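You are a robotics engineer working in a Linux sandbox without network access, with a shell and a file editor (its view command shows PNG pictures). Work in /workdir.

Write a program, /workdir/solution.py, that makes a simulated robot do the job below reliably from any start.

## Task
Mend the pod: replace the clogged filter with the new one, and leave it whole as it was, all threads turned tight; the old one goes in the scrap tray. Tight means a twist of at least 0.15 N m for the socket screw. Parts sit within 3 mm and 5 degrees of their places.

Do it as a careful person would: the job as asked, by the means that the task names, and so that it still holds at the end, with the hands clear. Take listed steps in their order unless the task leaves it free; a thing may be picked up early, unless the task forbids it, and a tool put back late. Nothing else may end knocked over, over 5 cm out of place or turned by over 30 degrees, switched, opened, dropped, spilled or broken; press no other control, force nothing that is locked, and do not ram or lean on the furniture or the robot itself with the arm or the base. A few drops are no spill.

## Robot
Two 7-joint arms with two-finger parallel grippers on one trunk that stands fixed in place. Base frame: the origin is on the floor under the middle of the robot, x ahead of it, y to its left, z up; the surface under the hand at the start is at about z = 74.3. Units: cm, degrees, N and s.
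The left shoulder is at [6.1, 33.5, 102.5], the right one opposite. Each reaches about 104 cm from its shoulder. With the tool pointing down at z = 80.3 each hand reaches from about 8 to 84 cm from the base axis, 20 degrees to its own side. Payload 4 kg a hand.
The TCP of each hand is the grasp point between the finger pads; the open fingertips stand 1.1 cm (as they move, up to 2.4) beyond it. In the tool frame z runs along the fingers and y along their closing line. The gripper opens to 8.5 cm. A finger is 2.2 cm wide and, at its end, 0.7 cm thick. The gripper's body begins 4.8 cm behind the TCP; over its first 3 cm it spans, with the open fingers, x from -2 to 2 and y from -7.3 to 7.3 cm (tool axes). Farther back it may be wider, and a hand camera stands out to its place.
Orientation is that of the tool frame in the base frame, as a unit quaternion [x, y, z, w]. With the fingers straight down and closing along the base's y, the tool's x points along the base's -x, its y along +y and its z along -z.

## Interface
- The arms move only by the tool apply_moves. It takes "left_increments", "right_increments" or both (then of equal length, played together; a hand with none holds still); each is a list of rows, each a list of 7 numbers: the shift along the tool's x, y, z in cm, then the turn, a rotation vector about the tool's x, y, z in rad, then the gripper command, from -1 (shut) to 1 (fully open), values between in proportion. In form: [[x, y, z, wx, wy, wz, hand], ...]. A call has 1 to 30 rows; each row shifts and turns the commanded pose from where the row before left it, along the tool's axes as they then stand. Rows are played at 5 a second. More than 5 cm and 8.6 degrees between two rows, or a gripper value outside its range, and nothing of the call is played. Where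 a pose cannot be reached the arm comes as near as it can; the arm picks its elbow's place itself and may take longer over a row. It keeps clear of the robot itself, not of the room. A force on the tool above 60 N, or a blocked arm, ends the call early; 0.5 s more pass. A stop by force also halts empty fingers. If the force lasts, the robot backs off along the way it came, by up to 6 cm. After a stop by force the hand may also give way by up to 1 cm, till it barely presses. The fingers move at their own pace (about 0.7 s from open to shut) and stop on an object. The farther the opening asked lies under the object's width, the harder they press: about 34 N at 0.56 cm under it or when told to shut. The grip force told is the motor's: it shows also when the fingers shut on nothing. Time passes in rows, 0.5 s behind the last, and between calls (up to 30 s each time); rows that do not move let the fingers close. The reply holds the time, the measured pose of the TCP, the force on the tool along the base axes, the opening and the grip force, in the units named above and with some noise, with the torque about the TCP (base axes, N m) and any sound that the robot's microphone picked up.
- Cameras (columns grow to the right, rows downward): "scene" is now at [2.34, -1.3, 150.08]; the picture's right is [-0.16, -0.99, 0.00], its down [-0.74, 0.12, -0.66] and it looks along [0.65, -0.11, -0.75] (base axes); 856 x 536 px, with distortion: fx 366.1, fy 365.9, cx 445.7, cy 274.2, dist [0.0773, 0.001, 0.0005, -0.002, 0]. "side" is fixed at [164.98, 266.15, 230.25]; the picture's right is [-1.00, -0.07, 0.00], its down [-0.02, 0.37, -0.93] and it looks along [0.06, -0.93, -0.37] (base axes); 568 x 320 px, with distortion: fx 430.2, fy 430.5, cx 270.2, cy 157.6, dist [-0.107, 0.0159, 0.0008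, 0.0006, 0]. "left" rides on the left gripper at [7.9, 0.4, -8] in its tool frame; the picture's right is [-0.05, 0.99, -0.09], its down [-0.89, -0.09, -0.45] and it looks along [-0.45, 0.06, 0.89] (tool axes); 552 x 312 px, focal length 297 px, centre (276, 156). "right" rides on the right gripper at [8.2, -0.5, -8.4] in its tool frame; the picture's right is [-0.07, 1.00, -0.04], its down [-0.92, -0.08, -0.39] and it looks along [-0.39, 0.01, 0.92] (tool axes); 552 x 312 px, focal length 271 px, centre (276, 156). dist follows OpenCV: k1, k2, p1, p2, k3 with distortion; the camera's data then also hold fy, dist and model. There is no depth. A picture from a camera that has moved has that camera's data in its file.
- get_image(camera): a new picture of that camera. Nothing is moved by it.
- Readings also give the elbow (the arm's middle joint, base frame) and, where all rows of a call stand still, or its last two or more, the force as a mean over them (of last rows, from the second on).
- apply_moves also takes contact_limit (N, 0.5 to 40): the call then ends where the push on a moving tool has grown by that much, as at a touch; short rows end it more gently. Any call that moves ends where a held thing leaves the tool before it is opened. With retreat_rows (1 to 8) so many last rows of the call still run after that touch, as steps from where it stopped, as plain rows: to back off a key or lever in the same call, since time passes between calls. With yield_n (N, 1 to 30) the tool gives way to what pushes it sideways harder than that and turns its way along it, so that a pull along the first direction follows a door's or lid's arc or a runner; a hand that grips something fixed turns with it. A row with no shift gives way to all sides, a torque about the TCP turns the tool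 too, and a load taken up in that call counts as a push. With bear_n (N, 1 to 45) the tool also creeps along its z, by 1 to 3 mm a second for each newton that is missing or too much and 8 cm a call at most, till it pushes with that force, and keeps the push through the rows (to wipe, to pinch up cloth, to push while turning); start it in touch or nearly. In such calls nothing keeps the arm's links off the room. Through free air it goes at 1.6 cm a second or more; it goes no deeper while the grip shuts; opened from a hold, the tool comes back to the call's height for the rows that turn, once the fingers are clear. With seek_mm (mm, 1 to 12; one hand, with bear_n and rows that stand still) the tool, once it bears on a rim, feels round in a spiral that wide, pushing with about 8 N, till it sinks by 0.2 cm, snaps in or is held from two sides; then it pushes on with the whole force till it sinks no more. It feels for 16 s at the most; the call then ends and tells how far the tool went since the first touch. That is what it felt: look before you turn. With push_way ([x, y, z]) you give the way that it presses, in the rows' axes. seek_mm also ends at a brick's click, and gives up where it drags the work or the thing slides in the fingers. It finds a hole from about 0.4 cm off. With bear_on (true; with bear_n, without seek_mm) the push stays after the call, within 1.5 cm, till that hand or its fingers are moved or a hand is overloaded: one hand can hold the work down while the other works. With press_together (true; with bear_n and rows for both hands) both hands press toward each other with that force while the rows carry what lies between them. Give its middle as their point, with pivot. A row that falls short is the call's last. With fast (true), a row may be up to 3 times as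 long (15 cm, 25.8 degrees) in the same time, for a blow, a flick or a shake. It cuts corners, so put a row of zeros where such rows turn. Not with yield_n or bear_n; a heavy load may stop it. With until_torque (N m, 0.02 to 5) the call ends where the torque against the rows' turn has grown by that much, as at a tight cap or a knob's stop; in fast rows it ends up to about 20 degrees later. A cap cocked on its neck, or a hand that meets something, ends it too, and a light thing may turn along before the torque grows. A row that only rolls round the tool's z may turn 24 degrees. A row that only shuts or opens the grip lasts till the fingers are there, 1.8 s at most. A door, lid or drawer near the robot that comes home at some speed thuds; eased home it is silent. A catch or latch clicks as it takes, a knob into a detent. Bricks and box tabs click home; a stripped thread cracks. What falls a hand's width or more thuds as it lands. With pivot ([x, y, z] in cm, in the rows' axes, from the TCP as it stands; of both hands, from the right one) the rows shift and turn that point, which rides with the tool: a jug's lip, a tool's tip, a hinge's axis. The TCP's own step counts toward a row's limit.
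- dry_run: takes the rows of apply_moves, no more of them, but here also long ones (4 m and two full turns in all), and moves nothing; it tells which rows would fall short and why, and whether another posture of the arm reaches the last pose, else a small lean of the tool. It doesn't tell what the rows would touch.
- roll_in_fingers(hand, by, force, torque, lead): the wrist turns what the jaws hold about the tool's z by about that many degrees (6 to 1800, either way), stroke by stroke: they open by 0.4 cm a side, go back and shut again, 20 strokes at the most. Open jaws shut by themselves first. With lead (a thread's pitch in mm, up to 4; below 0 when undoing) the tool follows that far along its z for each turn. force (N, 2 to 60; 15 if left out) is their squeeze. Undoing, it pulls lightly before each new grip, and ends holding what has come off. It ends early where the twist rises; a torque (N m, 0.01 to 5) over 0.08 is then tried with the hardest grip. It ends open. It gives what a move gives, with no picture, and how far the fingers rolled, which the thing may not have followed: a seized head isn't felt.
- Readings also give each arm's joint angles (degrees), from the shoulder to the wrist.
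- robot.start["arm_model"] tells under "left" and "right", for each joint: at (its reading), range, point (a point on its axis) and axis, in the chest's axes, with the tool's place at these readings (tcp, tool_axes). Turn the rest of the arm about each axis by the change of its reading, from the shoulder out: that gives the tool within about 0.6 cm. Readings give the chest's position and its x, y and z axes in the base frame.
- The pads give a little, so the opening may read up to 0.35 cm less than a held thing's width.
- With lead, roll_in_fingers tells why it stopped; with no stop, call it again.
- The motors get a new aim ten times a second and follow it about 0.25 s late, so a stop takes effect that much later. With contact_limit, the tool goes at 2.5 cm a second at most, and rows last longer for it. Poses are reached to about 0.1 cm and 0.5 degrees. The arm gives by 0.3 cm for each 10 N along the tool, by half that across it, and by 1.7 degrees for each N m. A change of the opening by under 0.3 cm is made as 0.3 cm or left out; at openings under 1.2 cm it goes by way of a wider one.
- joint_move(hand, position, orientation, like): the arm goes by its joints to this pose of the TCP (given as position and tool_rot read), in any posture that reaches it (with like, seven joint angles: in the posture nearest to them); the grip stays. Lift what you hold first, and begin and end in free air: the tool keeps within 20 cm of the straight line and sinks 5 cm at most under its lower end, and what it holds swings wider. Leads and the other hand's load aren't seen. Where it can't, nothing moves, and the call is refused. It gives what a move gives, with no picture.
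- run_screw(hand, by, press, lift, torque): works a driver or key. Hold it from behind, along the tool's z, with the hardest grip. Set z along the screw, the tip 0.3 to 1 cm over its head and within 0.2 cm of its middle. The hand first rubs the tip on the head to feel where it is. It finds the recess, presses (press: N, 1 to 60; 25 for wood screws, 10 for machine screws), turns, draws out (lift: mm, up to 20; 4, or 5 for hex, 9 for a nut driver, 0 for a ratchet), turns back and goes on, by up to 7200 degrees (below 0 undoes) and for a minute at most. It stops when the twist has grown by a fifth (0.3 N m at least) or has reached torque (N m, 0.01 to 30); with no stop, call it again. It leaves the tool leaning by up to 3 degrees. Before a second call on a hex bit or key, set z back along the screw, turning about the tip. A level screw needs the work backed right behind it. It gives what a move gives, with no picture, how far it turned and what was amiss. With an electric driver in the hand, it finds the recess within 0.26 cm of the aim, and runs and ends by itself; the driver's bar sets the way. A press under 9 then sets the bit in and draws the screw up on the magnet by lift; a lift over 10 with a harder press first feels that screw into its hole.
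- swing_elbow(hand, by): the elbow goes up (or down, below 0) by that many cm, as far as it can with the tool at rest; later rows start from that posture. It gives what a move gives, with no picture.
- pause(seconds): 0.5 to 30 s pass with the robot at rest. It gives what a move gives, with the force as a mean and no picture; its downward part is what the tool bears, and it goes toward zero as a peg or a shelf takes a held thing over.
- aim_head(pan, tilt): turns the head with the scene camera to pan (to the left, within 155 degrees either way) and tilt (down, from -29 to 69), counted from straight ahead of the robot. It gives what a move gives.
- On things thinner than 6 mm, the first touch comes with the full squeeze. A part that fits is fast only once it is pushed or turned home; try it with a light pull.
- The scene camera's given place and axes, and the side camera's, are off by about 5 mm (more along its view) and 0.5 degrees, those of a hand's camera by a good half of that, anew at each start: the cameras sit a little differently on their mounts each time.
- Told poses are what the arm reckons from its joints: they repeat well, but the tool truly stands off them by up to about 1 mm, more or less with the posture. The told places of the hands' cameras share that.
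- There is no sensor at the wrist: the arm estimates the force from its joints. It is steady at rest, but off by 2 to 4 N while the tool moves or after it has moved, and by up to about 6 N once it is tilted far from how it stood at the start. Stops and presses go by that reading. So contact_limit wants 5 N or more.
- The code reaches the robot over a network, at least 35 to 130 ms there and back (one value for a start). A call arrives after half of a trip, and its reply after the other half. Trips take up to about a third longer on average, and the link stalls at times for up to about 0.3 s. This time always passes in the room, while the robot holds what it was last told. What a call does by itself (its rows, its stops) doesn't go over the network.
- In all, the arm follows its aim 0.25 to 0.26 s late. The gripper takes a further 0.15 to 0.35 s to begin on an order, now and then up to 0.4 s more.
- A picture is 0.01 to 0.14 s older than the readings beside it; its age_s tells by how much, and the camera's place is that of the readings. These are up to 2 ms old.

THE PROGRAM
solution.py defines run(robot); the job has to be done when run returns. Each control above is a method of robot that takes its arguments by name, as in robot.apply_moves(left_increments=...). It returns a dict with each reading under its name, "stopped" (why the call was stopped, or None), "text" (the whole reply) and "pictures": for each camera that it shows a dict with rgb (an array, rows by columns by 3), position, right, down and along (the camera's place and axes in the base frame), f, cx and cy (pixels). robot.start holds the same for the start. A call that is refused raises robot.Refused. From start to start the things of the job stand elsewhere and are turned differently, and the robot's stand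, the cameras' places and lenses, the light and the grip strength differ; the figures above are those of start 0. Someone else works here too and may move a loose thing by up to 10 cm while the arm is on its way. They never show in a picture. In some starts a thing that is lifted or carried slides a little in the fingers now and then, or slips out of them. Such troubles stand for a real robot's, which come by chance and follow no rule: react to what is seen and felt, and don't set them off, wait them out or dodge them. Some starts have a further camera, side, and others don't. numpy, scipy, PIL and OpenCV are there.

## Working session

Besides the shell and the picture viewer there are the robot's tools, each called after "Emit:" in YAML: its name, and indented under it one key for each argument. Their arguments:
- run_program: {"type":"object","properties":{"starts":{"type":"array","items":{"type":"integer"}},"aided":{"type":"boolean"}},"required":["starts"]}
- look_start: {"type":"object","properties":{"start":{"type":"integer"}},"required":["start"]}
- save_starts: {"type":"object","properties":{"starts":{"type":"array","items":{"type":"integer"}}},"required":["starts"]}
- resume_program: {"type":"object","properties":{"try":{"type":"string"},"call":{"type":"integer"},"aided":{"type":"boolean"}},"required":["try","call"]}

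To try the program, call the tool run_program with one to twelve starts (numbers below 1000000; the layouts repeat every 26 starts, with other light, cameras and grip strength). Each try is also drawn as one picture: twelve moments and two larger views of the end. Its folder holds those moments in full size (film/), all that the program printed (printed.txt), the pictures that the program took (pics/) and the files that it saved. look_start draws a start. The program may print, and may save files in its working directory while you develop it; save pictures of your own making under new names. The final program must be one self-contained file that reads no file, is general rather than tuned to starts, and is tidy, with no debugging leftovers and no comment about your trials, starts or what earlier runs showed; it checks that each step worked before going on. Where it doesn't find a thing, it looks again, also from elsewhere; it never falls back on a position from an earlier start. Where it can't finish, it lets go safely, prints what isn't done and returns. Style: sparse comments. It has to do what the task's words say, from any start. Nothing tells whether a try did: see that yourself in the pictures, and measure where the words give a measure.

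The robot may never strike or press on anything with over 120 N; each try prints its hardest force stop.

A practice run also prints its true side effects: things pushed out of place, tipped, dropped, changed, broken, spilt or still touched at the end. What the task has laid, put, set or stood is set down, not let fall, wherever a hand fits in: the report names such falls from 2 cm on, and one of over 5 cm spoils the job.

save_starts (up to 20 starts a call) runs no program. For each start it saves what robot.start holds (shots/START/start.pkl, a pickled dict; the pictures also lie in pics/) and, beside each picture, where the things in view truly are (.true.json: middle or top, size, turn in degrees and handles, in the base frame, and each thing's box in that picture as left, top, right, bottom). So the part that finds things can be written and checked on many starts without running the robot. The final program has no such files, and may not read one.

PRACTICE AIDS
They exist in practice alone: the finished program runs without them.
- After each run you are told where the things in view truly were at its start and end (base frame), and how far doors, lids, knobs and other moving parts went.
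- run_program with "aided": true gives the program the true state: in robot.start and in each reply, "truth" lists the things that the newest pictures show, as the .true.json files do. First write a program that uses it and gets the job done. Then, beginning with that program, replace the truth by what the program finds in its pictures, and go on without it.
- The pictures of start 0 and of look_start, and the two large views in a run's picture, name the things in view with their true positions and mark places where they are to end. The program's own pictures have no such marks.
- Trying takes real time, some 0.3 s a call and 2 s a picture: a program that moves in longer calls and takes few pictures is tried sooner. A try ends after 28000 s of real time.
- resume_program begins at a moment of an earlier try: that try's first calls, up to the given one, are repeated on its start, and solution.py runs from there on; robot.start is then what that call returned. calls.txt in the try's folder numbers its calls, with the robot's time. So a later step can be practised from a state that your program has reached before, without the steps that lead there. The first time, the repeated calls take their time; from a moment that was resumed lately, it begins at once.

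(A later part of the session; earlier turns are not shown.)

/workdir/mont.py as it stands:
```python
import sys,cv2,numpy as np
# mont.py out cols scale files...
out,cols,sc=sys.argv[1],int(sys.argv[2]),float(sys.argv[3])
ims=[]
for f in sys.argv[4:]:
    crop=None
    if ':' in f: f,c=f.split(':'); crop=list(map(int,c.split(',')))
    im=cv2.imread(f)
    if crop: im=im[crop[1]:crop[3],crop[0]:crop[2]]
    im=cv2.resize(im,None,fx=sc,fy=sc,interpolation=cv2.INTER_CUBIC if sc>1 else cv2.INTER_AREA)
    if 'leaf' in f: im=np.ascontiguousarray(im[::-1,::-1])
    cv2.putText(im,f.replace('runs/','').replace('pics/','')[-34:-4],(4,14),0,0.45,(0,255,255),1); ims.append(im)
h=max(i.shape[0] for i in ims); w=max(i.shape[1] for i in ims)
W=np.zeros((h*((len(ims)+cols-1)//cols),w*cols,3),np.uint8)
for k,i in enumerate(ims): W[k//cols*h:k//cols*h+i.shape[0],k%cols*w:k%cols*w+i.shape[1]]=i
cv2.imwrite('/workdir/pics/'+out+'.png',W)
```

```bash
cd /workdir; d=$(ls -d runs/* | tail -1); echo $d; cut -c1-130 $d/printed.txt | sed 's/ w 2.*//' | head -75
```

```text
runs/005_start1
start t 28.1 [66.41, 26.47, 92.81] [0.01 0.11 7.8 ] F [-2.2, 0.5, 0.6] T [-0.23, -0.28, 0.0]
x+.03 t 28.9 [66.41, 26.48, 92.83] [0.02 0.23 7.8 ] F [-2.2, 0.6, 0.3] T [-0.24, -0.27, 0.0]
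x+.03 t 29.6 [66.5, 26.46, 92.79] [0.02 0.23 7.8 ] F [-2.6, 0.5, 0.4] T [-0.21, -0.34, 0.05]
x+.03 t 30.5 [66.5, 26.48, 92.82] [0.02 0.23 7.8 ] F [-2.5, 0.4, 0.4] T [-0.2, -0.32, 0.06]
x+.03 t 31.3 [66.5, 26.48, 92.82] [0.02 0.23 7.8 ] F [-2.5, 0.4, 0.4] T [-0.19, -0.34, 0.06]
x+.03 t 32.0 [66.55, 26.47, 92.81] [0.02 0.23 7.8 ] F [-2.5, 0.0, 0.1] T [0.12, -0.25, -0.04]
x+.03 t 32.9 [66.56, 26.49, 92.84] [0.02 0.23 7.8 ] F [-2.6, 0.1, 0.1] T [0.14, -0.26, -0.04]
x+.03 t 33.6 [66.64, 26.49, 92.78] [0.02 0.23 7.8 ] F [-2.9, 0.4, 0.0] T [0.05, -0.41, 0.04]
x+.03 t 34.4 [66.63, 26.51, 92.83] [0.02 0.23 7.8 ] F [-2.9, 0.5, 0.1] T [0.01, -0.38, 0.0]
x+.03 t 35.2 [66.63, 26.51, 92.82] [0.02 0.23 7.8 ] F [-2.9, 0.5, 0.1] T [0.01, -0.38, 0.01]
x+.03 t 36.0 [66.73, 26.53, 92.78] [0.02 0.23 7.8 ] F [-3.1, 0.3, 0.1] T [0.12, -0.44, -0.03]
x-.03 t 36.9 [66.74, 26.54, 92.81] [0.02 0.23 7.8 ] F [-3.2, 0.3, 0.0] T [0.12, -0.44, -0.02]
x-.03 t 37.6 [66.64, 26.52, 92.79] [0.01 0.11 7.8 ] F [-2.8, -0.1, 0.4] T [0.01, -0.41, -0.04]
x-.03 t 38.4 [66.65, 26.52, 92.78] [0.02 0.23 7.8 ] F [-2.8, -0.3, 0.4] T [0.02, -0.42, -0.04]
x-.03 t 39.2 [66.65, 26.52, 92.78] [0.02 0.23 7.8 ] F [-2.8, -0.2, 0.4] T [0.03, -0.41, -0.04]
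x-.03 t 40.0 [66.65, 26.52, 92.78] [0.02 0.23 7.8 ] F [-2.7, -0.2, 0.4] T [0.02, -0.41, -0.04]
x-.03 t 40.8 [66.52, 26.53, 92.8] [0.01 0.11 7.8 ] F [-2.1, 0.3, 0.8] T [-0.01, -0.22, -0.16]
x-.03 t 41.6 [66.52, 26.52, 92.77] [0.02 0.23 7.8 ] F [-2.1, 0.2, 0.8] T [0.0, -0.21, -0.16]
x-.03 t 42.4 [66.52, 26.52, 92.77] [0.02 0.23 7.8 ] F [-2.1, 0.2, 0.8] T [0.0, -0.22, -0.16]
x-.03 t 43.2 [66.43, 26.5, 92.9] [0.01 0.11 7.8 ] F [-2.1, 0.3, 1.0] T [-0.06, -0.41, -0.05]
x-.03 t 44.0 [66.43, 26.48, 92.85] [0.02 0.23 7.8 ] F [-2.1, 0.4, 0.9] T [-0.06, -0.4, -0.05]
z+ t 44.8 [66.42, 26.48, 92.72] [0.02 0.23 7.8 ] F [-1.8, 0.3, 0.8] T [-0.11, -0.35, -0.04]
z+ t 45.5 [66.44, 26.5, 92.57] [0.02 0.23 7.8 ] F [-1.8, 0.7, 0.8] T [-0.24, -0.35, 0.04]
z+ t 46.3 [66.44, 26.5, 92.44] [0.02 0.23 7.8 ] F [-2.0, 0.6, 0.6] T [-0.14, -0.31, -0.02]
z+ t 47.1 [66.43, 26.51, 92.32] [0.02 0.23 7.8 ] F [-2.0, 0.3, 0.5] T [-0.01, -0.25, 0.01]
z+ t 47.9 [66.44, 26.52, 92.19] [0.02 0.23 7.8 ] F [-1.4, 0.2, 0.5] T [0.03, -0.32, 0.06]
z+ t 48.7 [66.48, 26.54, 92.12] [0.  0.  7.8] F [-1.0, 0.3, 1.7] T [0.06, -0.3, 0.06]
z+ t 49.5 [66.46, 26.56, 91.96] [0.01 0.11 7.8 ] F [-1.5, 0.2, 0.8] T [0.04, -0.4, 0.04]
z+ t 50.3 [66.43, 26.54, 91.87] [-0.01 -0.11  7.8 ] F [-0.1, -0.2, 0.4] T [0.06, -0.37, -0.01]
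z+ t 51.1 [66.46, 26.52, 91.76] [0.  0.  7.8] F [-0.9, -0.3, 1.7] T [0.15, -0.42, 0.04]
z+ t 51.9 [66.47, 26.52, 91.76] [0.01 0.11 7.8 ] F [-1.5, -0.4, 3.4] T [0.12, -0.37, 0.04]
z+ t 52.8 [66.44, 26.52, 91.75] [-0.01 -0.11  7.8 ] F [-1.6, -0.4, 4.8] T [0.01, -0.27, 0.04]
z+ t 53.6 [66.47, 26.51, 91.75] [0.12 0.11 7.8 ] F [-2.5, -0.1, 7.7] T [0.09, -0.24, 0.05]
   TRUE socket screw [66.4, 26.5, 80.8] [1.3, 1.3, 2.1] -82.0 0 [79.7, 81.8]
   TRUE socket screw [68.2, 14.0, 80.8] [1.3, 1.3, 2.1] -82.0 0 [79.7, 81.8]
   TRUE tee handle hex key [66.4, 26.5, 87.0] [2.2, 7.6, 11.4] -82.0 0 [81.3, 92.8]
turn t 54.6 [66.48, 26.48, 91.74] [ 0.34 -0.04 13.55] F [-3.5, 0.6, 6.9] T [0.19, -0.49, -0.06]
turn t 55.5 [66.49, 26.5, 91.75] [ 0.13  0.09 19.45] F [-2.4, -0.2, 7.7] T [0.22, -0.36, 0.13]
turn t 56.2 [66.44, 26.47, 91.77] [ 0.2  -0.16 24.82] F [-1.2, 0.3, 7.6] T [0.11, -0.25, -0.07]
turn t 57.0 [66.44, 26.46, 91.77] [ 0.19 -0.17 30.49] F [-1.1, 0.5, 7.0] T [-0.04, -0.23, -0.06]
turn t 57.8 [66.46, 26.47, 91.77] [ 0.22 -0.07 36.36] F [-1.9, 0.2, 6.4] T [-0.04, -0.25, 0.07]
turn t 58.6 [66.45, 26.45, 91.77] [ 0.07 -0.15 42.31] F [-2.4, 0.2, 6.0] T [0.03, -0.16, 0.15]
turn t 59.4 [66.43, 26.51, 91.78] [-0.15 -0.06 48.01] F [-1.2, 0.1, 5.4] T [0.33, -0.41, -0.1]
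turn t 60.2 [66.46, 26.47, 91.78] [ 0.05 -0.15 53.75] F [-2.4, 0.4, 5.6] T [0.02, -0.44, -0.12]
turn t 61.1 [66.48, 26.45, 91.78] [ 0.1  -0.06 59.49] F [-2.5, 1.6, 6.7] T [0.07, -0.5, 0.04]
turn t 61.9 [66.46, 26.43, 91.78] [-0.03 -0.25 65.  ] F [-3.8, 1.6, 7.2] T [-0.18, -0.4, 0.04]
turn t 62.7 [66.48, 26.44, 91.78] [ 0.09 -0.07 70.62] F [-3.6, -0.2, 7.1] T [0.32, -0.53, -0.04]
turn t 63.5 [66.48, 26.45, 91.78] [ 0.    0.   76.76] F [-2.5, -1.2, 5.8] T [0.18, -0.48, -0.19]
turn t 64.2 [66.46, 26.44, 91.79] [-0.24 -0.1  82.46] F [-1.8, 0.5, 6.0] T [0.05, -0.46, 0.03]
turn t 65.0 [66.48, 26.47, 91.79] [-0.08  0.08 88.22] F [-2.3, 1.1, 5.6] T [0.22, -0.5, 0.15]
turn t 65.8 [66.5, 26.45, 91.79] [ 0.    0.   93.89] F [-2.2, 2.4, 6.1] T [-0.4, -0.48, -0.05]
turn t 66.7 [66.52, 26.44, 91.79] [ 0.09  0.07 99.41] F [-2.5, 2.7, 5.3] T [-0.24, -0.42, -0.06]
   TRUE socket screw [66.4, 26.5, 80.8] [1.3, 1.3, 2.1] 5.0 0 [79.7, 81.8]
   TRUE socket screw [68.2, 14.0, 80.8] [1.3, 1.3, 2.1] -82.0 0 [79.7, 81.8]
   TRUE tee handle hex key [66.4, 26.5, 87.1] [2.2, 7.6, 11.4] 9.0 0 [81.4, 92.8]
bear t 68.4 [66.49, 26.47, 91.79] [-0.07  0.09 99.41] F [-2.3, 1.8, 8.7] T [-0.16, -0.49, -0.07]
turn t 69.2 [66.53, 26.46, 91.79] [  0.09   0.07 102.34] F [-2.7, 0.8, 5.7] T [-0.18, -0.55, 0.12]
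turn t 70.0 [66.49, 26.47, 91.79] [ -0.14   0.18 105.21] F [-2.1, 0.8, 7.6] T [-0.07, -0.53, 0.02]
turn t 70.8 [66.51, 26.47, 91.79] [  0.03   0.16 107.98] F [-2.2, 0.8, 7.6] T [-0.14, -0.28, 0.09]
turn t 71.6 [66.51, 26.47, 91.8] [ -0.03   0.25 111.19] F [-1.9, 0.4, 9.3] T [-0.07, -0.19, -0.02]
turn t 72.4 [66.5, 26.47, 91.8] [  0.03   0.16 113.67] F [-2.2, 0.1, 10.1] T [-0.06, -0.4, 0.03]
turn t 73.3 [66.51, 26.45, 91.8] [ -0.06   0.1  116.66] F [-1.0, 0.3, 8.5] T [0.01, -0.32, -0.14]
turn t 74.1 [66.47, 26.45, 91.8] [ -0.27   0.24 119.49] F [-1.4, -0.4, 6.8] T [0.08, -0.26, -0.14]
turn t 75.1 [66.49, 26.45, 91.8] [ -0.21   0.15 122.51] F [0.0, 0.4, 8.5] T [0.03, -0.31, 0.04]
turn t 75.9 [66.5, 26.45, 91.8] [ -0.05   0.1  125.38] F [-0.2, -0.2, 8.3] T [0.39, -0.18, 0.18]
turn t 76.7 [66.52, 26.47, 91.8] [  0.05   0.15 128.05] F [-0.1, -0.9, 7.8] T [0.34, -0.27, 0.14]
turn t 77.5 [66.49, 26.46, 91.8] [ -0.14   0.31 130.97] F [-1.1, -0.3, 8.5] T [-0.07, -0.26, -0.13]
turn t 78.3 [66.51, 26.47, 91.8] [ -0.13   0.32 133.84] F [-0.9, 0.9, 7.8] T [0.01, -0.19, -0.05]
   TRUE socket screw [66.4, 26.5, 80.8] [1.3, 1.3, 2.1] 40.0 0 [79.8, 81.9]
   TRUE socket screw [68.2, 14.0, 80.8] [1.3, 1.3, 2.1] -82.0 0 [79.7, 81.8]
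   TRUE tee handle hex key [66.4, 26.5, 87.1] [2.2, 7.6, 11.4] 44.0 0 [81.4, 92.8]
back t 79.2 [66.46, 26.44, 91.8] [ -0.4    0.32 129.94] F [-2.1, 0.2, 9.5] T [0.04, -0.18, 0.09]
back t 80.0 [66.48, 26.47, 91.8] [ -0.26   0.25 125.9 ] F [-1.0, 0.7, 9.1] T [-0.04, -0.4, 0.01]
back t 80.8 [66.5, 26.45, 91.8] [ -0.11   0.2  122.1 ] F [-1.3, 0.9, 7.6] T [-0.08, -0.21, -0.1]
back t 81.5 [66.51, 26.47, 91.8] [ -0.02   0.26 118.15] F [-0.9, -0.4, 8.8] T [-0.02, -0.22, 0.0]
```

```bash
cd /workdir; cat > lib1.py <<'E'
import numpy as np, cv2, pickle, time
from scipy.spatial.transform import Rotation as Rot
np.set_printoptions(suppress=True,precision=2)
UP=np.array([0,0,1.])
def rz(a): return Rot.from_euler('z',a,degrees=True)
def down(yaw=0.0, pitch=0.0):
    return rz(yaw)*Rot.from_euler('y',-pitch,degrees=True)*Rot.from_euler('x',180,degrees=True)
def tr(r,*names):
    for t in r.get('truth') or []:
        if any(n in t['name'] for n in names): print('   TRUE',*[v for k,v in t.items() if k not in('box','size')])
class Arm:
    def __init__(s, robot, side):
        s.r=robot; s.side=side; s.last=robot.start
        s.g=-1 if s.last[side+'_gripper_force']>5 else np.clip(s.width/4.25-1,-1,1); s.sync()
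    def sync(s): s.cp,s.cR=s.p,s.R
    @property
    def p(s): return np.array(s.last[s.side+'_position'],float)
    @property
    def R(s): return Rot.from_quat(s.last[s.side+'_tool_rot'])
    @property
    def F(s): return np.array(s.last[s.side+'_contact_force'],float)
    @property
    def T(s): return np.array(s.last[s.side+'_ft_torque'],float)
    @property
    def width(s): return s.last[s.side+'_gripper_width']
    def show(s,tag='',tip=np.zeros(3)):
        l=s.last; k=s.side
        e=(s.R*down().inv()).as_euler('xyz',degrees=True)
        ex=[x for x in l['text'].split('\n') if not x.startswith(('t:','left_','right_','chest','head','left joints','right joints'))]
        print(tag,l['t'],s.p+s.R.apply(tip),'d',s.p+s.R.apply(tip)-s.cp-s.cR.apply(tip),np.round(e,1),'F',s.F,'Tz',s.T[2],'w',s.width,l[k+'_gripper_force'],l['stopped'] or '',ex or '')
    def rows(s,rows,**kw):
        s.last=s.r.apply_moves(**{s.side+'_increments':[[float(x) for x in r] for r in rows]},**kw); return s.last
    def call(s,name,**kw):
        s.last=getattr(s.r,name)(hand=s.side,**kw); s.sync(); return s.last
    def path(s,poses,w=None,step=3.0,turn=8.0,**kw):
        if w is not None: s.g=np.clip(w/4.25-1,-1,1)
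        rows=[]
        for p,R in poses:
            d=np.array(p,float)-s.cp; rv=(s.cR.inv()*R).as_rotvec()
            n=int(max(1,np.ceil(np.linalg.norm(d)/step),np.ceil(np.degrees(np.linalg.norm(rv))/turn-1e-6)))
            rows+=[[*(s.cR*Rot.from_rotvec(rv*i/n)).inv().apply(d/n),*(rv/n),s.g] for i in range(n)]
            s.cp,s.cR=np.array(p,float),R
        rows=np.round(rows,7)
        for i in range(0,len(rows),30):
            s.rows(rows[i:i+30],**kw)
            if s.last['stopped'] or 'out of reach' in s.last['text']:
                s.sync(); return False
        return True
    def go(s,p,R=None,**kw): return s.path([(p,s.cR if R is None else R)],**kw)
    def grip(s,w):
        s.g=np.clip(w/4.25-1,-1,1); return s.rows([[0]*6+[s.g]]*2)
    def pic(s,name,cam=None):
        cam=cam or s.side
        r=s.r.get_image(camera=cam); P=r['pictures'][cam]
        cv2.imwrite(name+'.png',P['rgb'][...,::-1])
        pickle.dump(dict(pic=P,last={k:v for k,v in s.last.items() if k!='pictures'},truth=r.get('truth')),open(name+'.pkl','wb'))
        return r
E
cat lib1.py > solution.py; cat >> solution.py <<'E'
def spin(L,p,y0,y1,dz=0):
    n=int(np.ceil(abs(y1-y0)/23))
    return [(p+UP*dz*(i/n),down(y0+(y1-y0)*i/n)) for i in range(1,n+1)]
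def run(robot):
    L=Arm(robot,'left')
    for k,xy in enumerate([(66.46,26.48),(68.2,14.0)]):
        rim=92.25
        P=lambda z: np.array([*xy,z])
        L.go(L.cp+UP*3); L.go(P(96)); L.path(spin(L,P(96),8 if k==0 else 128,-112),turn=23.5)
        for i in range(8):
            L.go(P(rim+0.3)); L.go(P(rim-0.25),step=0.3); L.show('in')
            if L.p[2]>rim-0.1:
                sp=[(P(rim-0.25)+0.02*j*np.array([np.cos(j*0.9),np.sin(j*0.9),0]),down(-112+6*np.sin(j))) for j in range(12)]
                L.path(sp+[(P(rim-0.25),down(-112))]); L.show('spiral')
            L.go(P(rim-0.65),step=0.3); L.show('seat')
            L.path(spin(L,L.cp,-112,132)+[(L.cp,down(128))],turn=23.5); L.show('turned')
            rim=L.p[2]+0.5
            L.go(P(rim+0.4),step=0.4); L.show('out')
            if i>=4: tr(L.pic(f's{k}{i}'),'screw')
            if i<7: L.path(spin(L,L.cp,128,-112),turn=23.5)
    L.go(L.cp+UP*3); L.path(spin(L,L.cp,128,8),turn=23.5); tr(L.pic('end'),'screw','key')
    L.go([62.6,50.4,96]); L.go([62.6,50.4,90]); L.go([62.6,50.4,85.0],contact_limit=8,step=0.5); L.show('rack')
    L.grip(5); L.go([62.6,50.4,95]); tr(L.pic('racked'),'screw','key')
    L.go([65.3,20.3,92],w=8.5)
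E
```

```text
(no output)
```

Emit:
resume_program:
  try: "004_start1"
  call: 23
  aided: true

```text
start 1: the program crashed; ended at 146 s after 59 calls; force stops 0; side effects: pod key is still touched; picture: runs/006_start1/film.png
truly, at the start (base frame, cm): new filter middle [59.8, 8.7, 75.5], turned -35.0 degrees; suction plate middle [67.3, 20.3, 81.9], turned -82.0 degrees; socket screw middle [66.4, 26.5, 80.8], turned -82.0 degrees; socket screw middle [68.2, 14.0, 80.8], turned -82.0 degrees; scrap tray top [65.8, -14.7, 74.4], turned -69.0 degrees; tee handle hex key middle [62.6, 50.4, 80.3], turned -82.0 degrees; scrap tray middle [65.8, -14.7, 75.6], turned -69.0 degrees
truly, at the end (base frame, cm): new filter middle [59.8, 8.7, 75.5], turned -35.0 degrees; suction plate middle [67.3, 20.3, 81.9], turned -82.0 degrees; socket screw middle [66.4, 26.5, 81.3], turned 38.0 degrees; socket screw middle [68.2, 14.0, 80.8], turned -82.0 degrees; scrap tray top [65.8, -14.7, 74.4], turned -69.0 degrees; tee handle hex key middle [67.9, 15.3, 91.2], turned 38.0 degrees; vacuum pod leaflet middle [98.9, 11.7, 88.3], turned -77.0 degrees; scrap tray middle [65.8, -14.7, 75.6], turned -69.0 degrees
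 [-2.3 -1.5  3.7] Tz 0.04 w 2.15 57.3  
out 115.5 [66.48 26.52 93.11] d [ 0.02  0.04 -0.03] [ -0.1   0.1 127.8] F [-1.2 -0.6 -1. ] Tz -0.14 w 2.15 58.2  
   TRUE socket screw [66.4, 26.5, 81.3] -85.0 0 [80.2, 82.3]
   TRUE socket screw [68.2, 14.0, 80.8] -82.0 0 [79.7, 81.8]
in 122.0 [66.54 26.51 92.39] d [ 0.08  0.03 -0.1 ] [  -0.1    0.1 -112. ] F [-1.5  0.8 -0.3] Tz 0.01 w 2.15 57.4  
seat 123.0 [66.56 26.51 92.26] d [0.1  0.03 0.17] [  -0.2   -0.  -112. ] F [-2.   0.6  3.2] Tz 0.0 w 2.15 58.1  
turned 127.9 [66.53 26.5  92.26] d [0.07 0.02 0.17] [ -0.1  -0.1 128. ] F [-2.1  2.1  4.7] Tz -0.2 w 2.15 57.5  
out 129.1 [66.47 26.54 93.09] d [ 0.01  0.06 -0.07] [ -0.1  -0.1 127.8] F [-0.4  2.2  0.5] Tz -0.06 w 2.15 57.6  
   TRUE socket screw [66.4, 26.5, 81.3] 158.0 0 [80.2, 82.3]
   TRUE socket screw [68.2, 14.0, 80.8] -82.0 0 [79.7, 81.8]
in 135.7 [66.49 26.53 92.48] d [ 0.03  0.05 -0.03] [   0.2    0.  -111.9] F [-2.6 -1.4  0.4] Tz 0.18 w 2.15 57.8  
seat 136.7 [66.47 26.51 92.25] d [0.01 0.03 0.14] [   0.3   -0.  -111.9] F [-2.9 -1.3  4. ] Tz 0.11 w 2.15 58.0  
turned 141.6 [66.52 26.47 92.26] d [ 0.06 -0.01  0.15] [ -0.3   0.  127.8] F [-2.7 -0.3  5.1] Tz -0.13 w 2.15 57.7  
out 142.8 [66.54 26.49 93.16] d [ 0.08  0.01 -0.  ] [ -0.3   0.1 127.6] F [-2.6  0.4  0.2] Tz 0.07 w 2.15 57.4  
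   TRUE socket screw [66.4, 26.5, 81.3] 38.0 0 [80.2, 82.3]
   TRUE socket screw [68.2, 14.0, 80.8] -82.0 0 [79.7, 81.8]
Traceback (most recent call last):
  File "solution.py", line 66, in run
    L.go(L.cp+UP*3); L.go(P(96)); L.path(spin(L,P(96),8 if k==0 else 128,-112),turn=23.5)
                                  ~~~~~~^^^^^^^^^^^^^^^^^^^^^^^^^^^^^^^^^^^^^^^^^^^^^^^^^
  File "solution.py", line 45, in path
    s.rows(rows[i:i+30],**kw)
    ~~~~~~^^^^^^^^^^^^^^^^^^^
  File "solution.py", line 32, in rows
    s.last=s.r.apply_moves(**{s.side+'_increments':[[float(x) for x in r] for r in rows]},**kw); return s.last
           ~~~~~~~~~~~~~~~^^^^^^^^^^^^^^^^^^^^^^^^^^^^^^^^^^^^^^^^^^^^^^^^^^^^^^^^^^^^^^^^^^^^^
Refused: row 1 steps farther than a row can; nothing moved
```

```bash
cd /workdir; d=$(ls -d runs/* | tail -1); echo $d; sed 's/ w 2.1. 5...//' $d/printed.txt | grep -v '^out' | head -42; tail -2 $d/calls.txt
```

```text
runs/006_start1
in 34.2 [66.52 26.5  92.16] d [0.06 0.02 0.16] [   0.1    0.3 -112. ] F [-2.4  0.2  0.9] Tz 0.02  
spiral 37.4 [66.54 26.52 92.05] d [0.08 0.04 0.05] [   0.2    0.1 -111.8] F [2. 3. 0.] Tz -0.05  
seat 38.4 [66.53 26.52 91.76] d [0.07 0.04 0.16] [   0.3    0.1 -111.8] F [1.9 2.3 1.5] Tz -0.05  
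turned 43.2 [66.47 26.42 91.85] d [ 0.01 -0.06  0.25] [ -0.1   0.2 128.6] F [-3.  -0.4  5.1] Tz 0.11  
in 50.8 [66.48 26.48 92.33] d [0.02 0.   0.23] [  -0.3    0.1 -111.6] F [-2.1 -0.5  3.2] Tz -0.03  
spiral 53.9 [66.54 26.51 92.15] d [0.08 0.03 0.05] [   0.1    0.2 -112.2] F [-0.2  1.  -0.4] Tz 0.01  
seat 54.9 [66.54 26.49 91.83] d [0.08 0.01 0.13] [   0.1    0.1 -112.2] F [-0.5  1.5  2.3] Tz 0.02  
turned 59.9 [66.52 26.49 91.93] d [0.06 0.01 0.23] [  0.    0.3 128.6] F [-1.8 -2.4  4.1] Tz 0.16  
in 67.6 [66.53 26.51 92.26] d [0.07 0.03 0.08] [   0.1    0.1 -111.8] F [-2.5  1.7  0.5] Tz 0.0  
seat 68.6 [66.54 26.53 91.92] d [0.08 0.05 0.14] [   0.1    0.1 -111.8] F [-2.8  1.2  1.9] Tz -0.04  
turned 73.5 [66.51 26.47 92.  ] d [ 0.05 -0.01  0.22] [ -0.2   0.2 128.6] F [-0.7 -1.   4.8] Tz -0.09  
in 81.2 [66.51 26.54 92.27] d [0.05 0.06 0.02] [   0.1    0.1 -111.8] F [ 0.2 -2.3  1.4] Tz 0.03  
seat 82.2 [66.53 26.56 91.99] d [0.07 0.08 0.14] [   0.1   -0.1 -111.8] F [-0.7 -1.6  3.3] Tz 0.02  
turned 87.1 [66.54 26.48 92.08] d [0.08 0.   0.23] [ -0.1   0.1 128.2] F [-0.7 -0.5  3.3] Tz 0.05  
in 94.7 [66.49 26.52 92.24] d [ 0.03  0.04 -0.09] [   0.1    0.2 -112. ] F [ 0.1 -0.4 -0.6] Tz -0.12  
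seat 95.7 [66.53 26.53 92.07] d [0.07 0.05 0.14] [   0.1    0.1 -112. ] F [-1.4  0.1  2.8] Tz -0.14  
turned 100.6 [66.53 26.5  92.17] d [0.07 0.02 0.24] [  0.2   0.2 128. ] F [-1.8 -0.7  3.9] Tz -0.1  
   TRUE socket screw [66.4, 26.5, 81.2] 34.0 0 [80.1, 82.2]
   TRUE socket screw [68.2, 14.0, 80.8] -82.0 0 [79.7, 81.8]
in 108.4 [66.48 26.53 92.36] d [ 0.02  0.05 -0.06] [   0.3    0.1 -111.8] F [-1.7  0.2  2. ] Tz -0.02  
seat 109.3 [66.5  26.55 92.18] d [0.04 0.07 0.16] [   0.3    0.1 -111.8] F [-2.6 -0.3  4.7] Tz -0.05  
turned 114.3 [66.55 26.48 92.24] d [0.09 0.   0.22] [ -0.1   0.1 128. ] F [-2.3 -1.5  3.7] Tz 0.04  
   TRUE socket screw [66.4, 26.5, 81.3] -85.0 0 [80.2, 82.3]
   TRUE socket screw [68.2, 14.0, 80.8] -82.0 0 [79.7, 81.8]
in 122.0 [66.54 26.51 92.39] d [ 0.08  0.03 -0.1 ] [  -0.1    0.1 -112. ] F [-1.5  0.8 -0.3] Tz 0.01  
seat 123.0 [66.56 26.51 92.26] d [0.1  0.03 0.17] [  -0.2   -0.  -112. ] F [-2.   0.6  3.2] Tz 0.0  
turned 127.9 [66.53 26.5  92.26] d [0.07 0.02 0.17] [ -0.1  -0.1 128. ] F [-2.1  2.1  4.7] Tz -0.2  
   TRUE socket screw [66.4, 26.5, 81.3] 158.0 0 [80.2, 82.3]
   TRUE socket screw [68.2, 14.0, 80.8] -82.0 0 [79.7, 81.8]
in 135.7 [66.49 26.53 92.48] d [ 0.03  0.05 -0.03] [   0.2    0.  -111.9] F [-2.6 -1.4  0.4] Tz 0.18  
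seat 136.7 [66.47 26.51 92.25] d [0.01 0.03 0.14] [   0.3   -0.  -111.9] F [-2.9 -1.3  4. ] Tz 0.11  
turned 141.6 [66.52 26.47 92.26] d [ 0.06 -0.01  0.15] [ -0.3   0.  127.8] F [-2.7 -0.3  5.1] Tz -0.13  
   TRUE socket screw [66.4, 26.5, 81.3] 38.0 0 [80.2, 82.3]
   TRUE socket screw [68.2, 14.0, 80.8] -82.0 0 [79.7, 81.8]
Traceback (most recent call last):
  File "solution.py", line 66, in run
    L.go(L.cp+UP*3); L.go(P(96)); L.path(spin(L,P(96),8 if k==0 else 128,-112),turn=23.5)
                                  ~~~~~~^^^^^^^^^^^^^^^^^^^^^^^^^^^^^^^^^^^^^^^^^^^^^^^^^
80 143.8 s apply_moves
81 146.1 s apply_moves
```

```bash
cd /workdir; cat lib1.py > solution.py; cat >> solution.py <<'E'
def spin(L,p,y0,y1,dz=0):
    n=int(np.ceil(abs(y1-y0)/23))
    return [(p+UP*dz*(i/n),down(y0+(y1-y0)*i/n)) for i in range(1,n+1)]
def run(robot):
    L=Arm(robot,'left'); print(robot.start['text'])
    L.go(L.cp,down(100))
    for k,xy in enumerate([(68.25,14.0)]):
        rim=92.25
        P=lambda z: np.array([*xy,z])
        L.go(P(96)); L.path(spin(L,P(96),100,-172),turn=23.5); print(L.last['left_joint angles'])
        for i in range(7):
            L.go(P(rim+0.3)); L.go(P(rim-0.3),step=0.3); L.show('in')
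            if L.p[2]>rim-0.1:
                sp=[(P(rim-0.3)+0.02*j*np.array([np.cos(j*0.9),np.sin(j*0.9),0]),down(-172+6*np.sin(j))) for j in range(12)]
                L.path(sp+[(P(rim-0.3),down(-172))]); L.show('spiral')
            L.go(P(rim-0.65),step=0.3)
            L.path(spin(L,L.cp,-172,72)+[(L.cp,down(68))],turn=23.5); L.show('turned')
            rim=L.p[2]+0.5
            L.go(P(rim+0.4),step=0.4)
            if i<6: L.path(spin(L,L.cp,68,-172),turn=23.5)
    L.go(L.cp+UP*3); L.path(spin(L,L.cp,68,8),turn=23.5); tr(L.pic('end'),'screw','key')
    L.go([62.6,50.45,96]); L.go([62.6,50.45,90]); L.go([62.6,50.45,85.0],contact_limit=8,step=0.5); L.show('rack')
    L.grip(5); L.go([62.6,50.4,95]); tr(L.pic('racked'),'screw','key')
    L.go([65.3,20.3,92],w=8.5); tr(L.pic('pod'),'screw','plate')
    L.go([67.3,20.27,88],down(98),w=7); L.go([67.3,20.27,83.0],contact_limit=8); L.show(); L.pic('p0')
    L.grip(4.6); L.show('grip'); L.pic('p1')
    for z in (83.3,83.6,84,85,88): L.go([67.3,20.27,z],contact_limit=20); L.show('lift')
    tr(L.pic('p2'),'')
    L.go([52,26,88]); L.go([52,26,79]); 
    for z in (77.6,77.2,76.9,76.6): L.go([52,26,z],step=0.3); L.show('down')
    tr(L.pic('p3'),'screw','plate'); L.grip(7); L.go([52,26,88]); tr(L.pic('p4'),'screw','plate')
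    L.go([66,20.27,88],down(8),w=8.5); tr(L.pic('o0'),'')
    L.go([67.3,20.27,88],down(98)); L.pic('o1')
    L.go([67.3,20.27,88],down(8)); L.go([67.3,20.27,88],down(-82)); L.go([67.3,20.27,88],down(-172))
    L.go([66,20.27,87],down(-172,-30)); L.show(); L.pic('o2')
    L.go([63,19.5,85],down(-172,-45)); L.show(); L.pic('o3')
    L.go([66,20.27,88],down(-172)); L.go([67.3,20.27,88],down(-82)); L.show()
E
```

```text
(no output)
```

Emit:
resume_program:
  try: "006_start1"
  call: 81
  aided: true

```text
start 1: the program crashed; ended at 148 s after 3 calls; force stops 0; side effects: pod key is still touched; picture: runs/007_start1/film.png
truly, at the start (base frame, cm): new filter middle [59.8, 8.7, 75.5], turned -35.0 degrees; suction plate middle [67.3, 20.3, 81.9], turned -82.0 degrees; socket screw middle [66.4, 26.5, 80.8], turned -82.0 degrees; socket screw middle [68.2, 14.0, 80.8], turned -82.0 degrees; scrap tray top [65.8, -14.7, 74.4], turned -69.0 degrees; tee handle hex key middle [62.6, 50.4, 80.3], turned -82.0 degrees; scrap tray middle [65.8, -14.7, 75.6], turned -69.0 degrees
truly, at the end (base frame, cm): new filter middle [59.8, 8.7, 75.5], turned -35.0 degrees; touch valve middle [67.3, 20.3, 82.5], turned -82.0 degrees; suction plate middle [67.3, 20.3, 81.9], turned -82.0 degrees; socket screw middle [66.4, 26.5, 81.3], turned 38.0 degrees; socket screw middle [68.2, 14.0, 80.8], turned -82.0 degrees; scrap tray top [65.8, -14.7, 74.4], turned -69.0 degrees; tee handle hex key middle [68.0, 15.3, 91.3], turned 10.0 degrees; vacuum pod leaflet middle [98.9, 11.7, 88.3], turned -77.0 degrees; scrap tray middle [65.8, -14.7, 75.6], turned -69.0 degrees
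t: 146.1
left_position: [67.99, 15.3, 95.92]
left_tool_rot: [0.441, 0.898, 0.002, 0.001]
left_contact_force: [-1.2, 0.3, -0.3]
left_ft_torque: [-0.1, -0.22, -0.08]
left_gripper_width: 2.15
left_gripper_force: 58.2
left_joint angles: [175.4, -68.4, 92.1, 43.2, 73.6, 104.1, -167.8]
left_elbow: [44.82, 35.01, 118.61]
left hand out of reach, approached as far as the arm can: row 5 (row 5: joint 1 at its end (1 is at the shoulder); short by 1.3 cm and 0.0 degrees)
right_position: [45.15, -8.34, 111.81]
right_tool_rot: [-0.001, 1.0, 0.0, -0.001]
right_contact_force: [0.4, 0.3, -0.9]
right_ft_torque: [-0.12, 0.16, 0.05]
right_gripper_width: 8.53
right_gripper_force: 0.0
right_joint angles: [20.7, 22.0, -18.4, 67.0, 6.8, 92.1, 142.4]
right_elbow: [20.81, -28.02, 141.6]
left joints allow a turn about the tool's z of: [340.0, 0.0]
chest position: [0.02, -0.01, 102.47]
chest axes: [[1.0, 0.0, 0.0], [0.0, 1.0, 0.0], [0.0, 0.0, 1.0]]
head pan, tilt: [8.8, 50.3]
Traceback (most recent call last):
  File "solution.py", line 67, in run
    L.go(P(96)); L.path(spin(L,P(96),100,-172),turn=23.5); print(L.last['left_joint angles'])
                 ~~~~~~^^^^^^^^^^^^^^^^^^^^^^^^^^^^^^^^^^
  File "solution.py", line 45, in path
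    s.rows(rows[i:i+30],**kw)
    ~~~~~~^^^^^^^^^^^^^^^^^^^
  File "solution.py", line 32, in rows
    s.last=s.r.apply_moves(**{s.side+'_increments':[[float(x) for x in r] for r in rows]},**kw); return s.last
           ~~~~~~~~~~~~~~~^^^^^^^^^^^^^^^^^^^^^^^^^^^^^^^^^^^^^^^^^^^^^^^^^^^^^^^^^^^^^^^^^^^^^
Refused: row 1 steps farther than a row can; nothing moved
```

```bash
cd /workdir; d=$(ls -d runs/* | tail -1); echo $d; sed 's/ w 2.1. 5...//' $d/printed.txt | grep -v '^right_\|^chest' | head -52; tail -2 $d/calls.txt; cd $d;  python3 ../../mont.py a 3 1.1 pod.png p[0-4].png o[0-3].png
```

```text
runs/007_start1
t: 146.1
left_position: [67.99, 15.3, 95.92]
left_tool_rot: [0.441, 0.898, 0.002, 0.001]
left_contact_force: [-1.2, 0.3, -0.3]
left_ft_torque: [-0.1, -0.22, -0.08]
left_gripper_width: 2.15
left_gripper_force: 58.2
left_joint angles: [175.4, -68.4, 92.1, 43.2, 73.6, 104.1, -167.8]
left_elbow: [44.82, 35.01, 118.61]
left hand out of reach, approached as far as the arm can: row 5 (row 5: joint 1 at its end (1 is at the shoulder); short by 1.3 cm and 0.0 degrees)
left joints allow a turn about the tool's z of: [340.0, 0.0]
head pan, tilt: [8.8, 50.3]
Traceback (most recent call last):
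  File "solution.py", line 67, in run
    L.go(P(96)); L.path(spin(L,P(96),100,-172),turn=23.5); print(L.last['left_joint angles'])
                 ~~~~~~^^^^^^^^^^^^^^^^^^^^^^^^^^^^^^^^^^
  File "solution.py", line 45, in path
    s.rows(rows[i:i+30],**kw)
    ~~~~~~^^^^^^^^^^^^^^^^^^^
  File "solution.py", line 32, in rows
    s.last=s.r.apply_moves(**{s.side+'_increments':[[float(x) for x in r] for r in rows]},**kw); return s.last
           ~~~~~~~~~~~~~~~^^^^^^^^^^^^^^^^^^^^^^^^^^^^^^^^^^^^^^^^^^^^^^^^^^^^^^^^^^^^^^^^^^^^^
Refused: row 1 steps farther than a row can; nothing moved
82 147.4 s apply_moves
83 148.2 s apply_moves
[ WARN:0@0.007] global loadsave.cpp:275 findDecoder imread_('pod.png'): can't open/read file: check file path/integrity
Traceback (most recent call last):
  File "/workdir/runs/007_start1/../../mont.py", line 10, in <module>
    im=cv2.resize(im,None,fx=sc,fy=sc,interpolation=cv2.INTER_CUBIC if sc>1 else cv2.INTER_AREA)
cv2.error: OpenCV(4.12.0) /io/opencv/modules/imgproc/src/resize.cpp:4208: error: (-215:Assertion failed) !ssize.empty() in function 'resize'
```

View /workdir/pics/a.png

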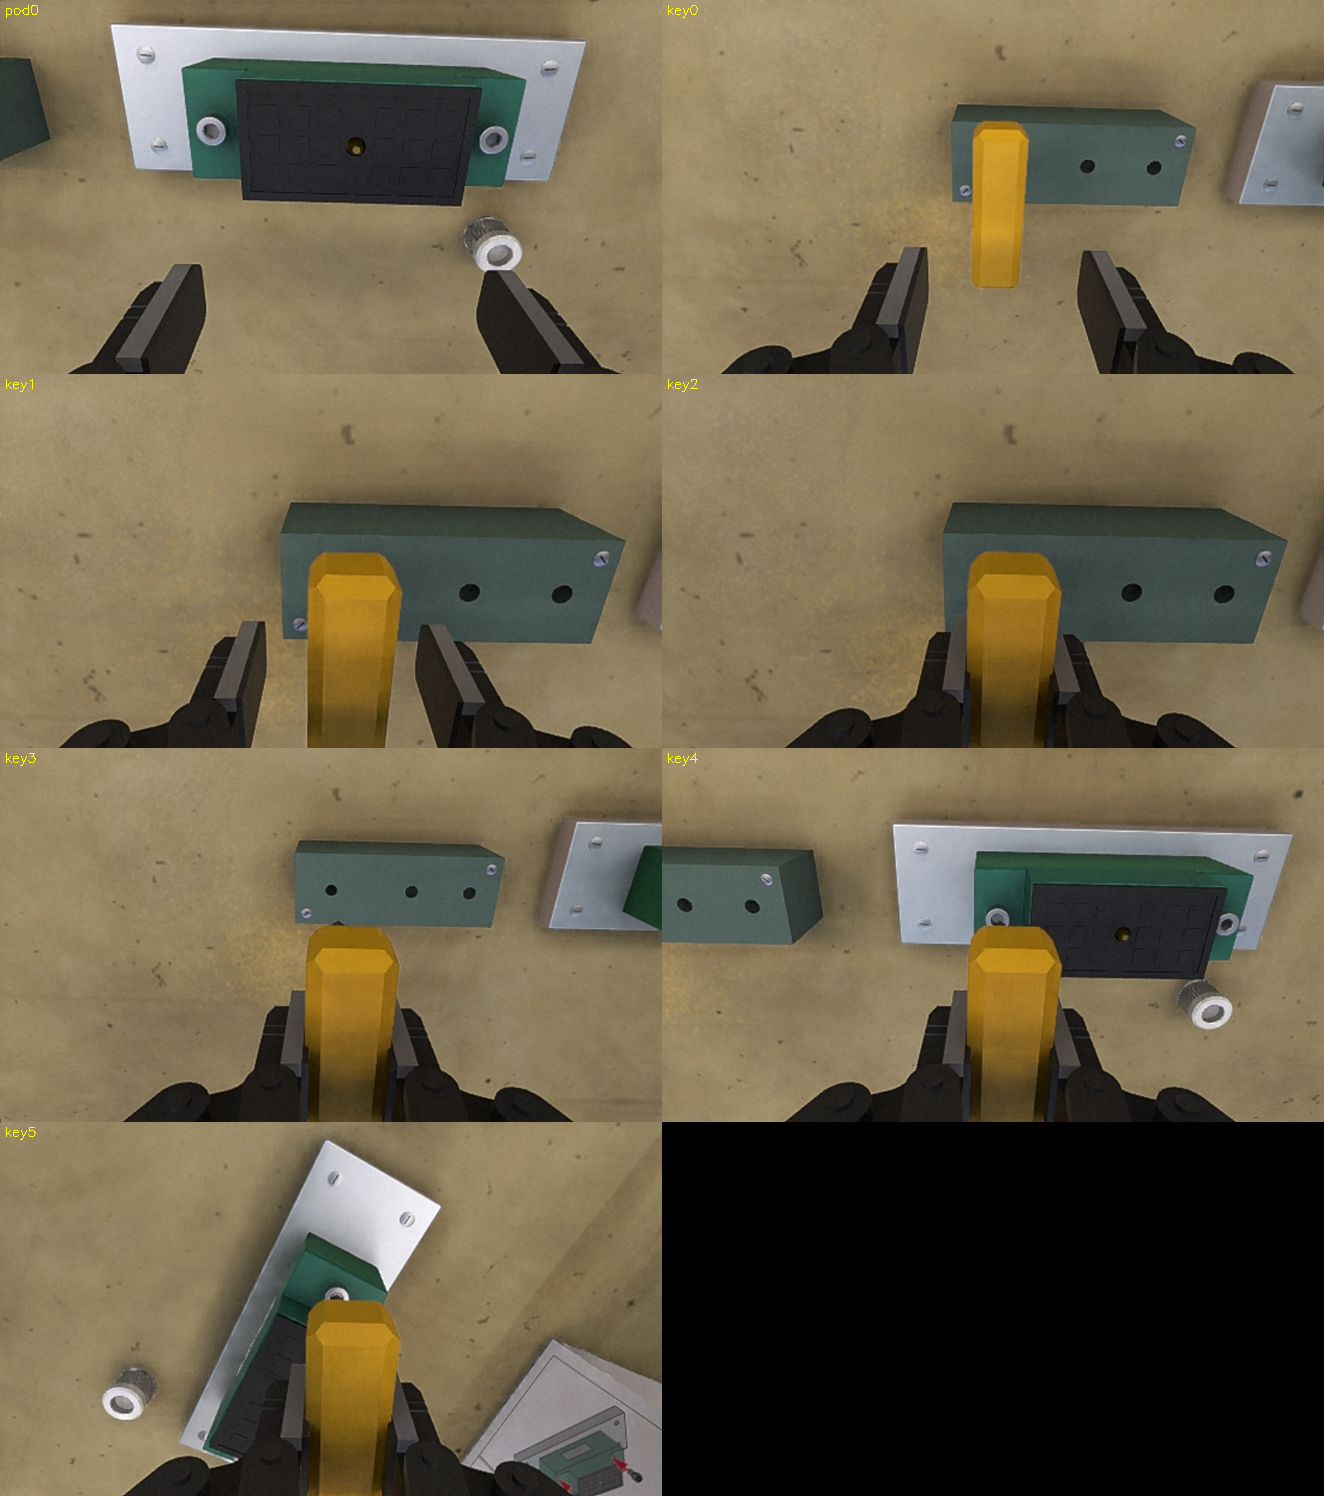

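```bash
cd /workdir; python3 - <<'E'
s=open('solution.py').read()
s=s.replace("; print(robot.start['text'])\n    L.go(L.cp,down(100))","""
    L.go([50,30,105],down(100)); L.go([50,30,105],down(0))
    L.call('joint_move',position=[50,33,105],orientation=list(down(0).as_quat()),like=[0,20,0,80,0,80,-45]); L.show(); print(L.last['left_joint angles'],L.last["left joints allow a turn about the tool's z of"])
    L.go([66,15,100]); print(L.last['left_joint angles'],L.last["left joints allow a turn about the tool's z of"])""").replace("P(96),100,-172","P(96),0,-172")
open('solution.py','w').write(s)
E
rm pics/a.png
```

```text
(no output)
```

Emit:
resume_program:
  try: "006_start1"
  call: 81
  aided: true

```text
start 1: the program crashed; ended at 152 s after 3 calls; force stops 0; side effects: pod key is still touched; picture: runs/008_start1/film.png
truly, at the start (base frame, cm): new filter middle [59.8, 8.7, 75.5], turned -35.0 degrees; suction plate middle [67.3, 20.3, 81.9], turned -82.0 degrees; socket screw middle [66.4, 26.5, 80.8], turned -82.0 degrees; socket screw middle [68.2, 14.0, 80.8], turned -82.0 degrees; scrap tray top [65.8, -14.7, 74.4], turned -69.0 degrees; tee handle hex key middle [62.6, 50.4, 80.3], turned -82.0 degrees; scrap tray middle [65.8, -14.7, 75.6], turned -69.0 degrees
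truly, at the end (base frame, cm): new filter middle [59.8, 8.7, 75.5], turned -35.0 degrees; touch valve middle [67.3, 20.3, 82.5], turned -82.0 degrees; suction plate middle [67.3, 20.3, 81.9], turned -82.0 degrees; socket screw middle [66.4, 26.5, 81.3], turned 38.0 degrees; socket screw middle [68.2, 14.0, 80.8], turned -82.0 degrees; scrap tray top [65.8, -14.7, 74.4], turned -69.0 degrees; tee handle hex key middle [50.0, 30.0, 100.3], turned -90.0 degrees; scrap tray middle [65.8, -14.7, 75.6], turned -69.0 degrees
Traceback (most recent call last):
  File "solution.py", line 64, in run
    L.call('joint_move',position=[50,33,105],orientation=list(down(0).as_quat()),like=[0,20,0,80,0,80,-45]); L.show(); print(L.last['left_joint angles'],L.last["left joints allow a turn about the tool's z of"])
    ~~~~~~^^^^^^^^^^^^^^^^^^^^^^^^^^^^^^^^^^^^^^^^^^^^^^^^^^^^^^^^^^^^^^^^^^^^^^^^^^^^^^^^^^^^^^^^^^^^^^^^^
  File "solution.py", line 34, in call
    s.last=getattr(s.r,name)(hand=s.side,**kw); s.sync(); return s.last
           ~~~~~~~~~~~~~~~~~^^^^^^^^^^^^^^^^^^
Refused: it found no way there; nothing moved
```

```bash
cd /workdir; d=$(ls -d runs/* | tail -1); echo $d; sed 's/ w 2.1. 5...//' $d/printed.txt | grep -v '^right_\|^chest\|^in' | head -32; tail -2 $d/calls.txt; cd $d;  python3 ../../mont.py a 3 1.1 pod.png p[0-4].png o[0-3].png
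```

```text
runs/008_start1
Traceback (most recent call last):
  File "solution.py", line 64, in run
    L.call('joint_move',position=[50,33,105],orientation=list(down(0).as_quat()),like=[0,20,0,80,0,80,-45]); L.show(); print(L.last['left_joint angles'],L.last["left joints allow a turn about the tool's z of"])
    ~~~~~~^^^^^^^^^^^^^^^^^^^^^^^^^^^^^^^^^^^^^^^^^^^^^^^^^^^^^^^^^^^^^^^^^^^^^^^^^^^^^^^^^^^^^^^^^^^^^^^^^
  File "solution.py", line 34, in call
    s.last=getattr(s.r,name)(hand=s.side,**kw); s.sync(); return s.last
           ~~~~~~~~~~~~~~~~~^^^^^^^^^^^^^^^^^^
Refused: it found no way there; nothing moved
82 148.6 s apply_moves
83 151.8 s apply_moves
[ WARN:0@0.005] global loadsave.cpp:275 findDecoder imread_('pod.png'): can't open/read file: check file path/integrity
Traceback (most recent call last):
  File "/workdir/runs/008_start1/../../mont.py", line 10, in <module>
    im=cv2.resize(im,None,fx=sc,fy=sc,interpolation=cv2.INTER_CUBIC if sc>1 else cv2.INTER_AREA)
cv2.error: OpenCV(4.12.0) /io/opencv/modules/imgproc/src/resize.cpp:4208: error: (-215:Assertion failed) !ssize.empty() in function 'resize'
```

View /workdir/pics/a.png

```text
The path /workdir/pics/a.png does not exist. Please provide a valid path.
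```

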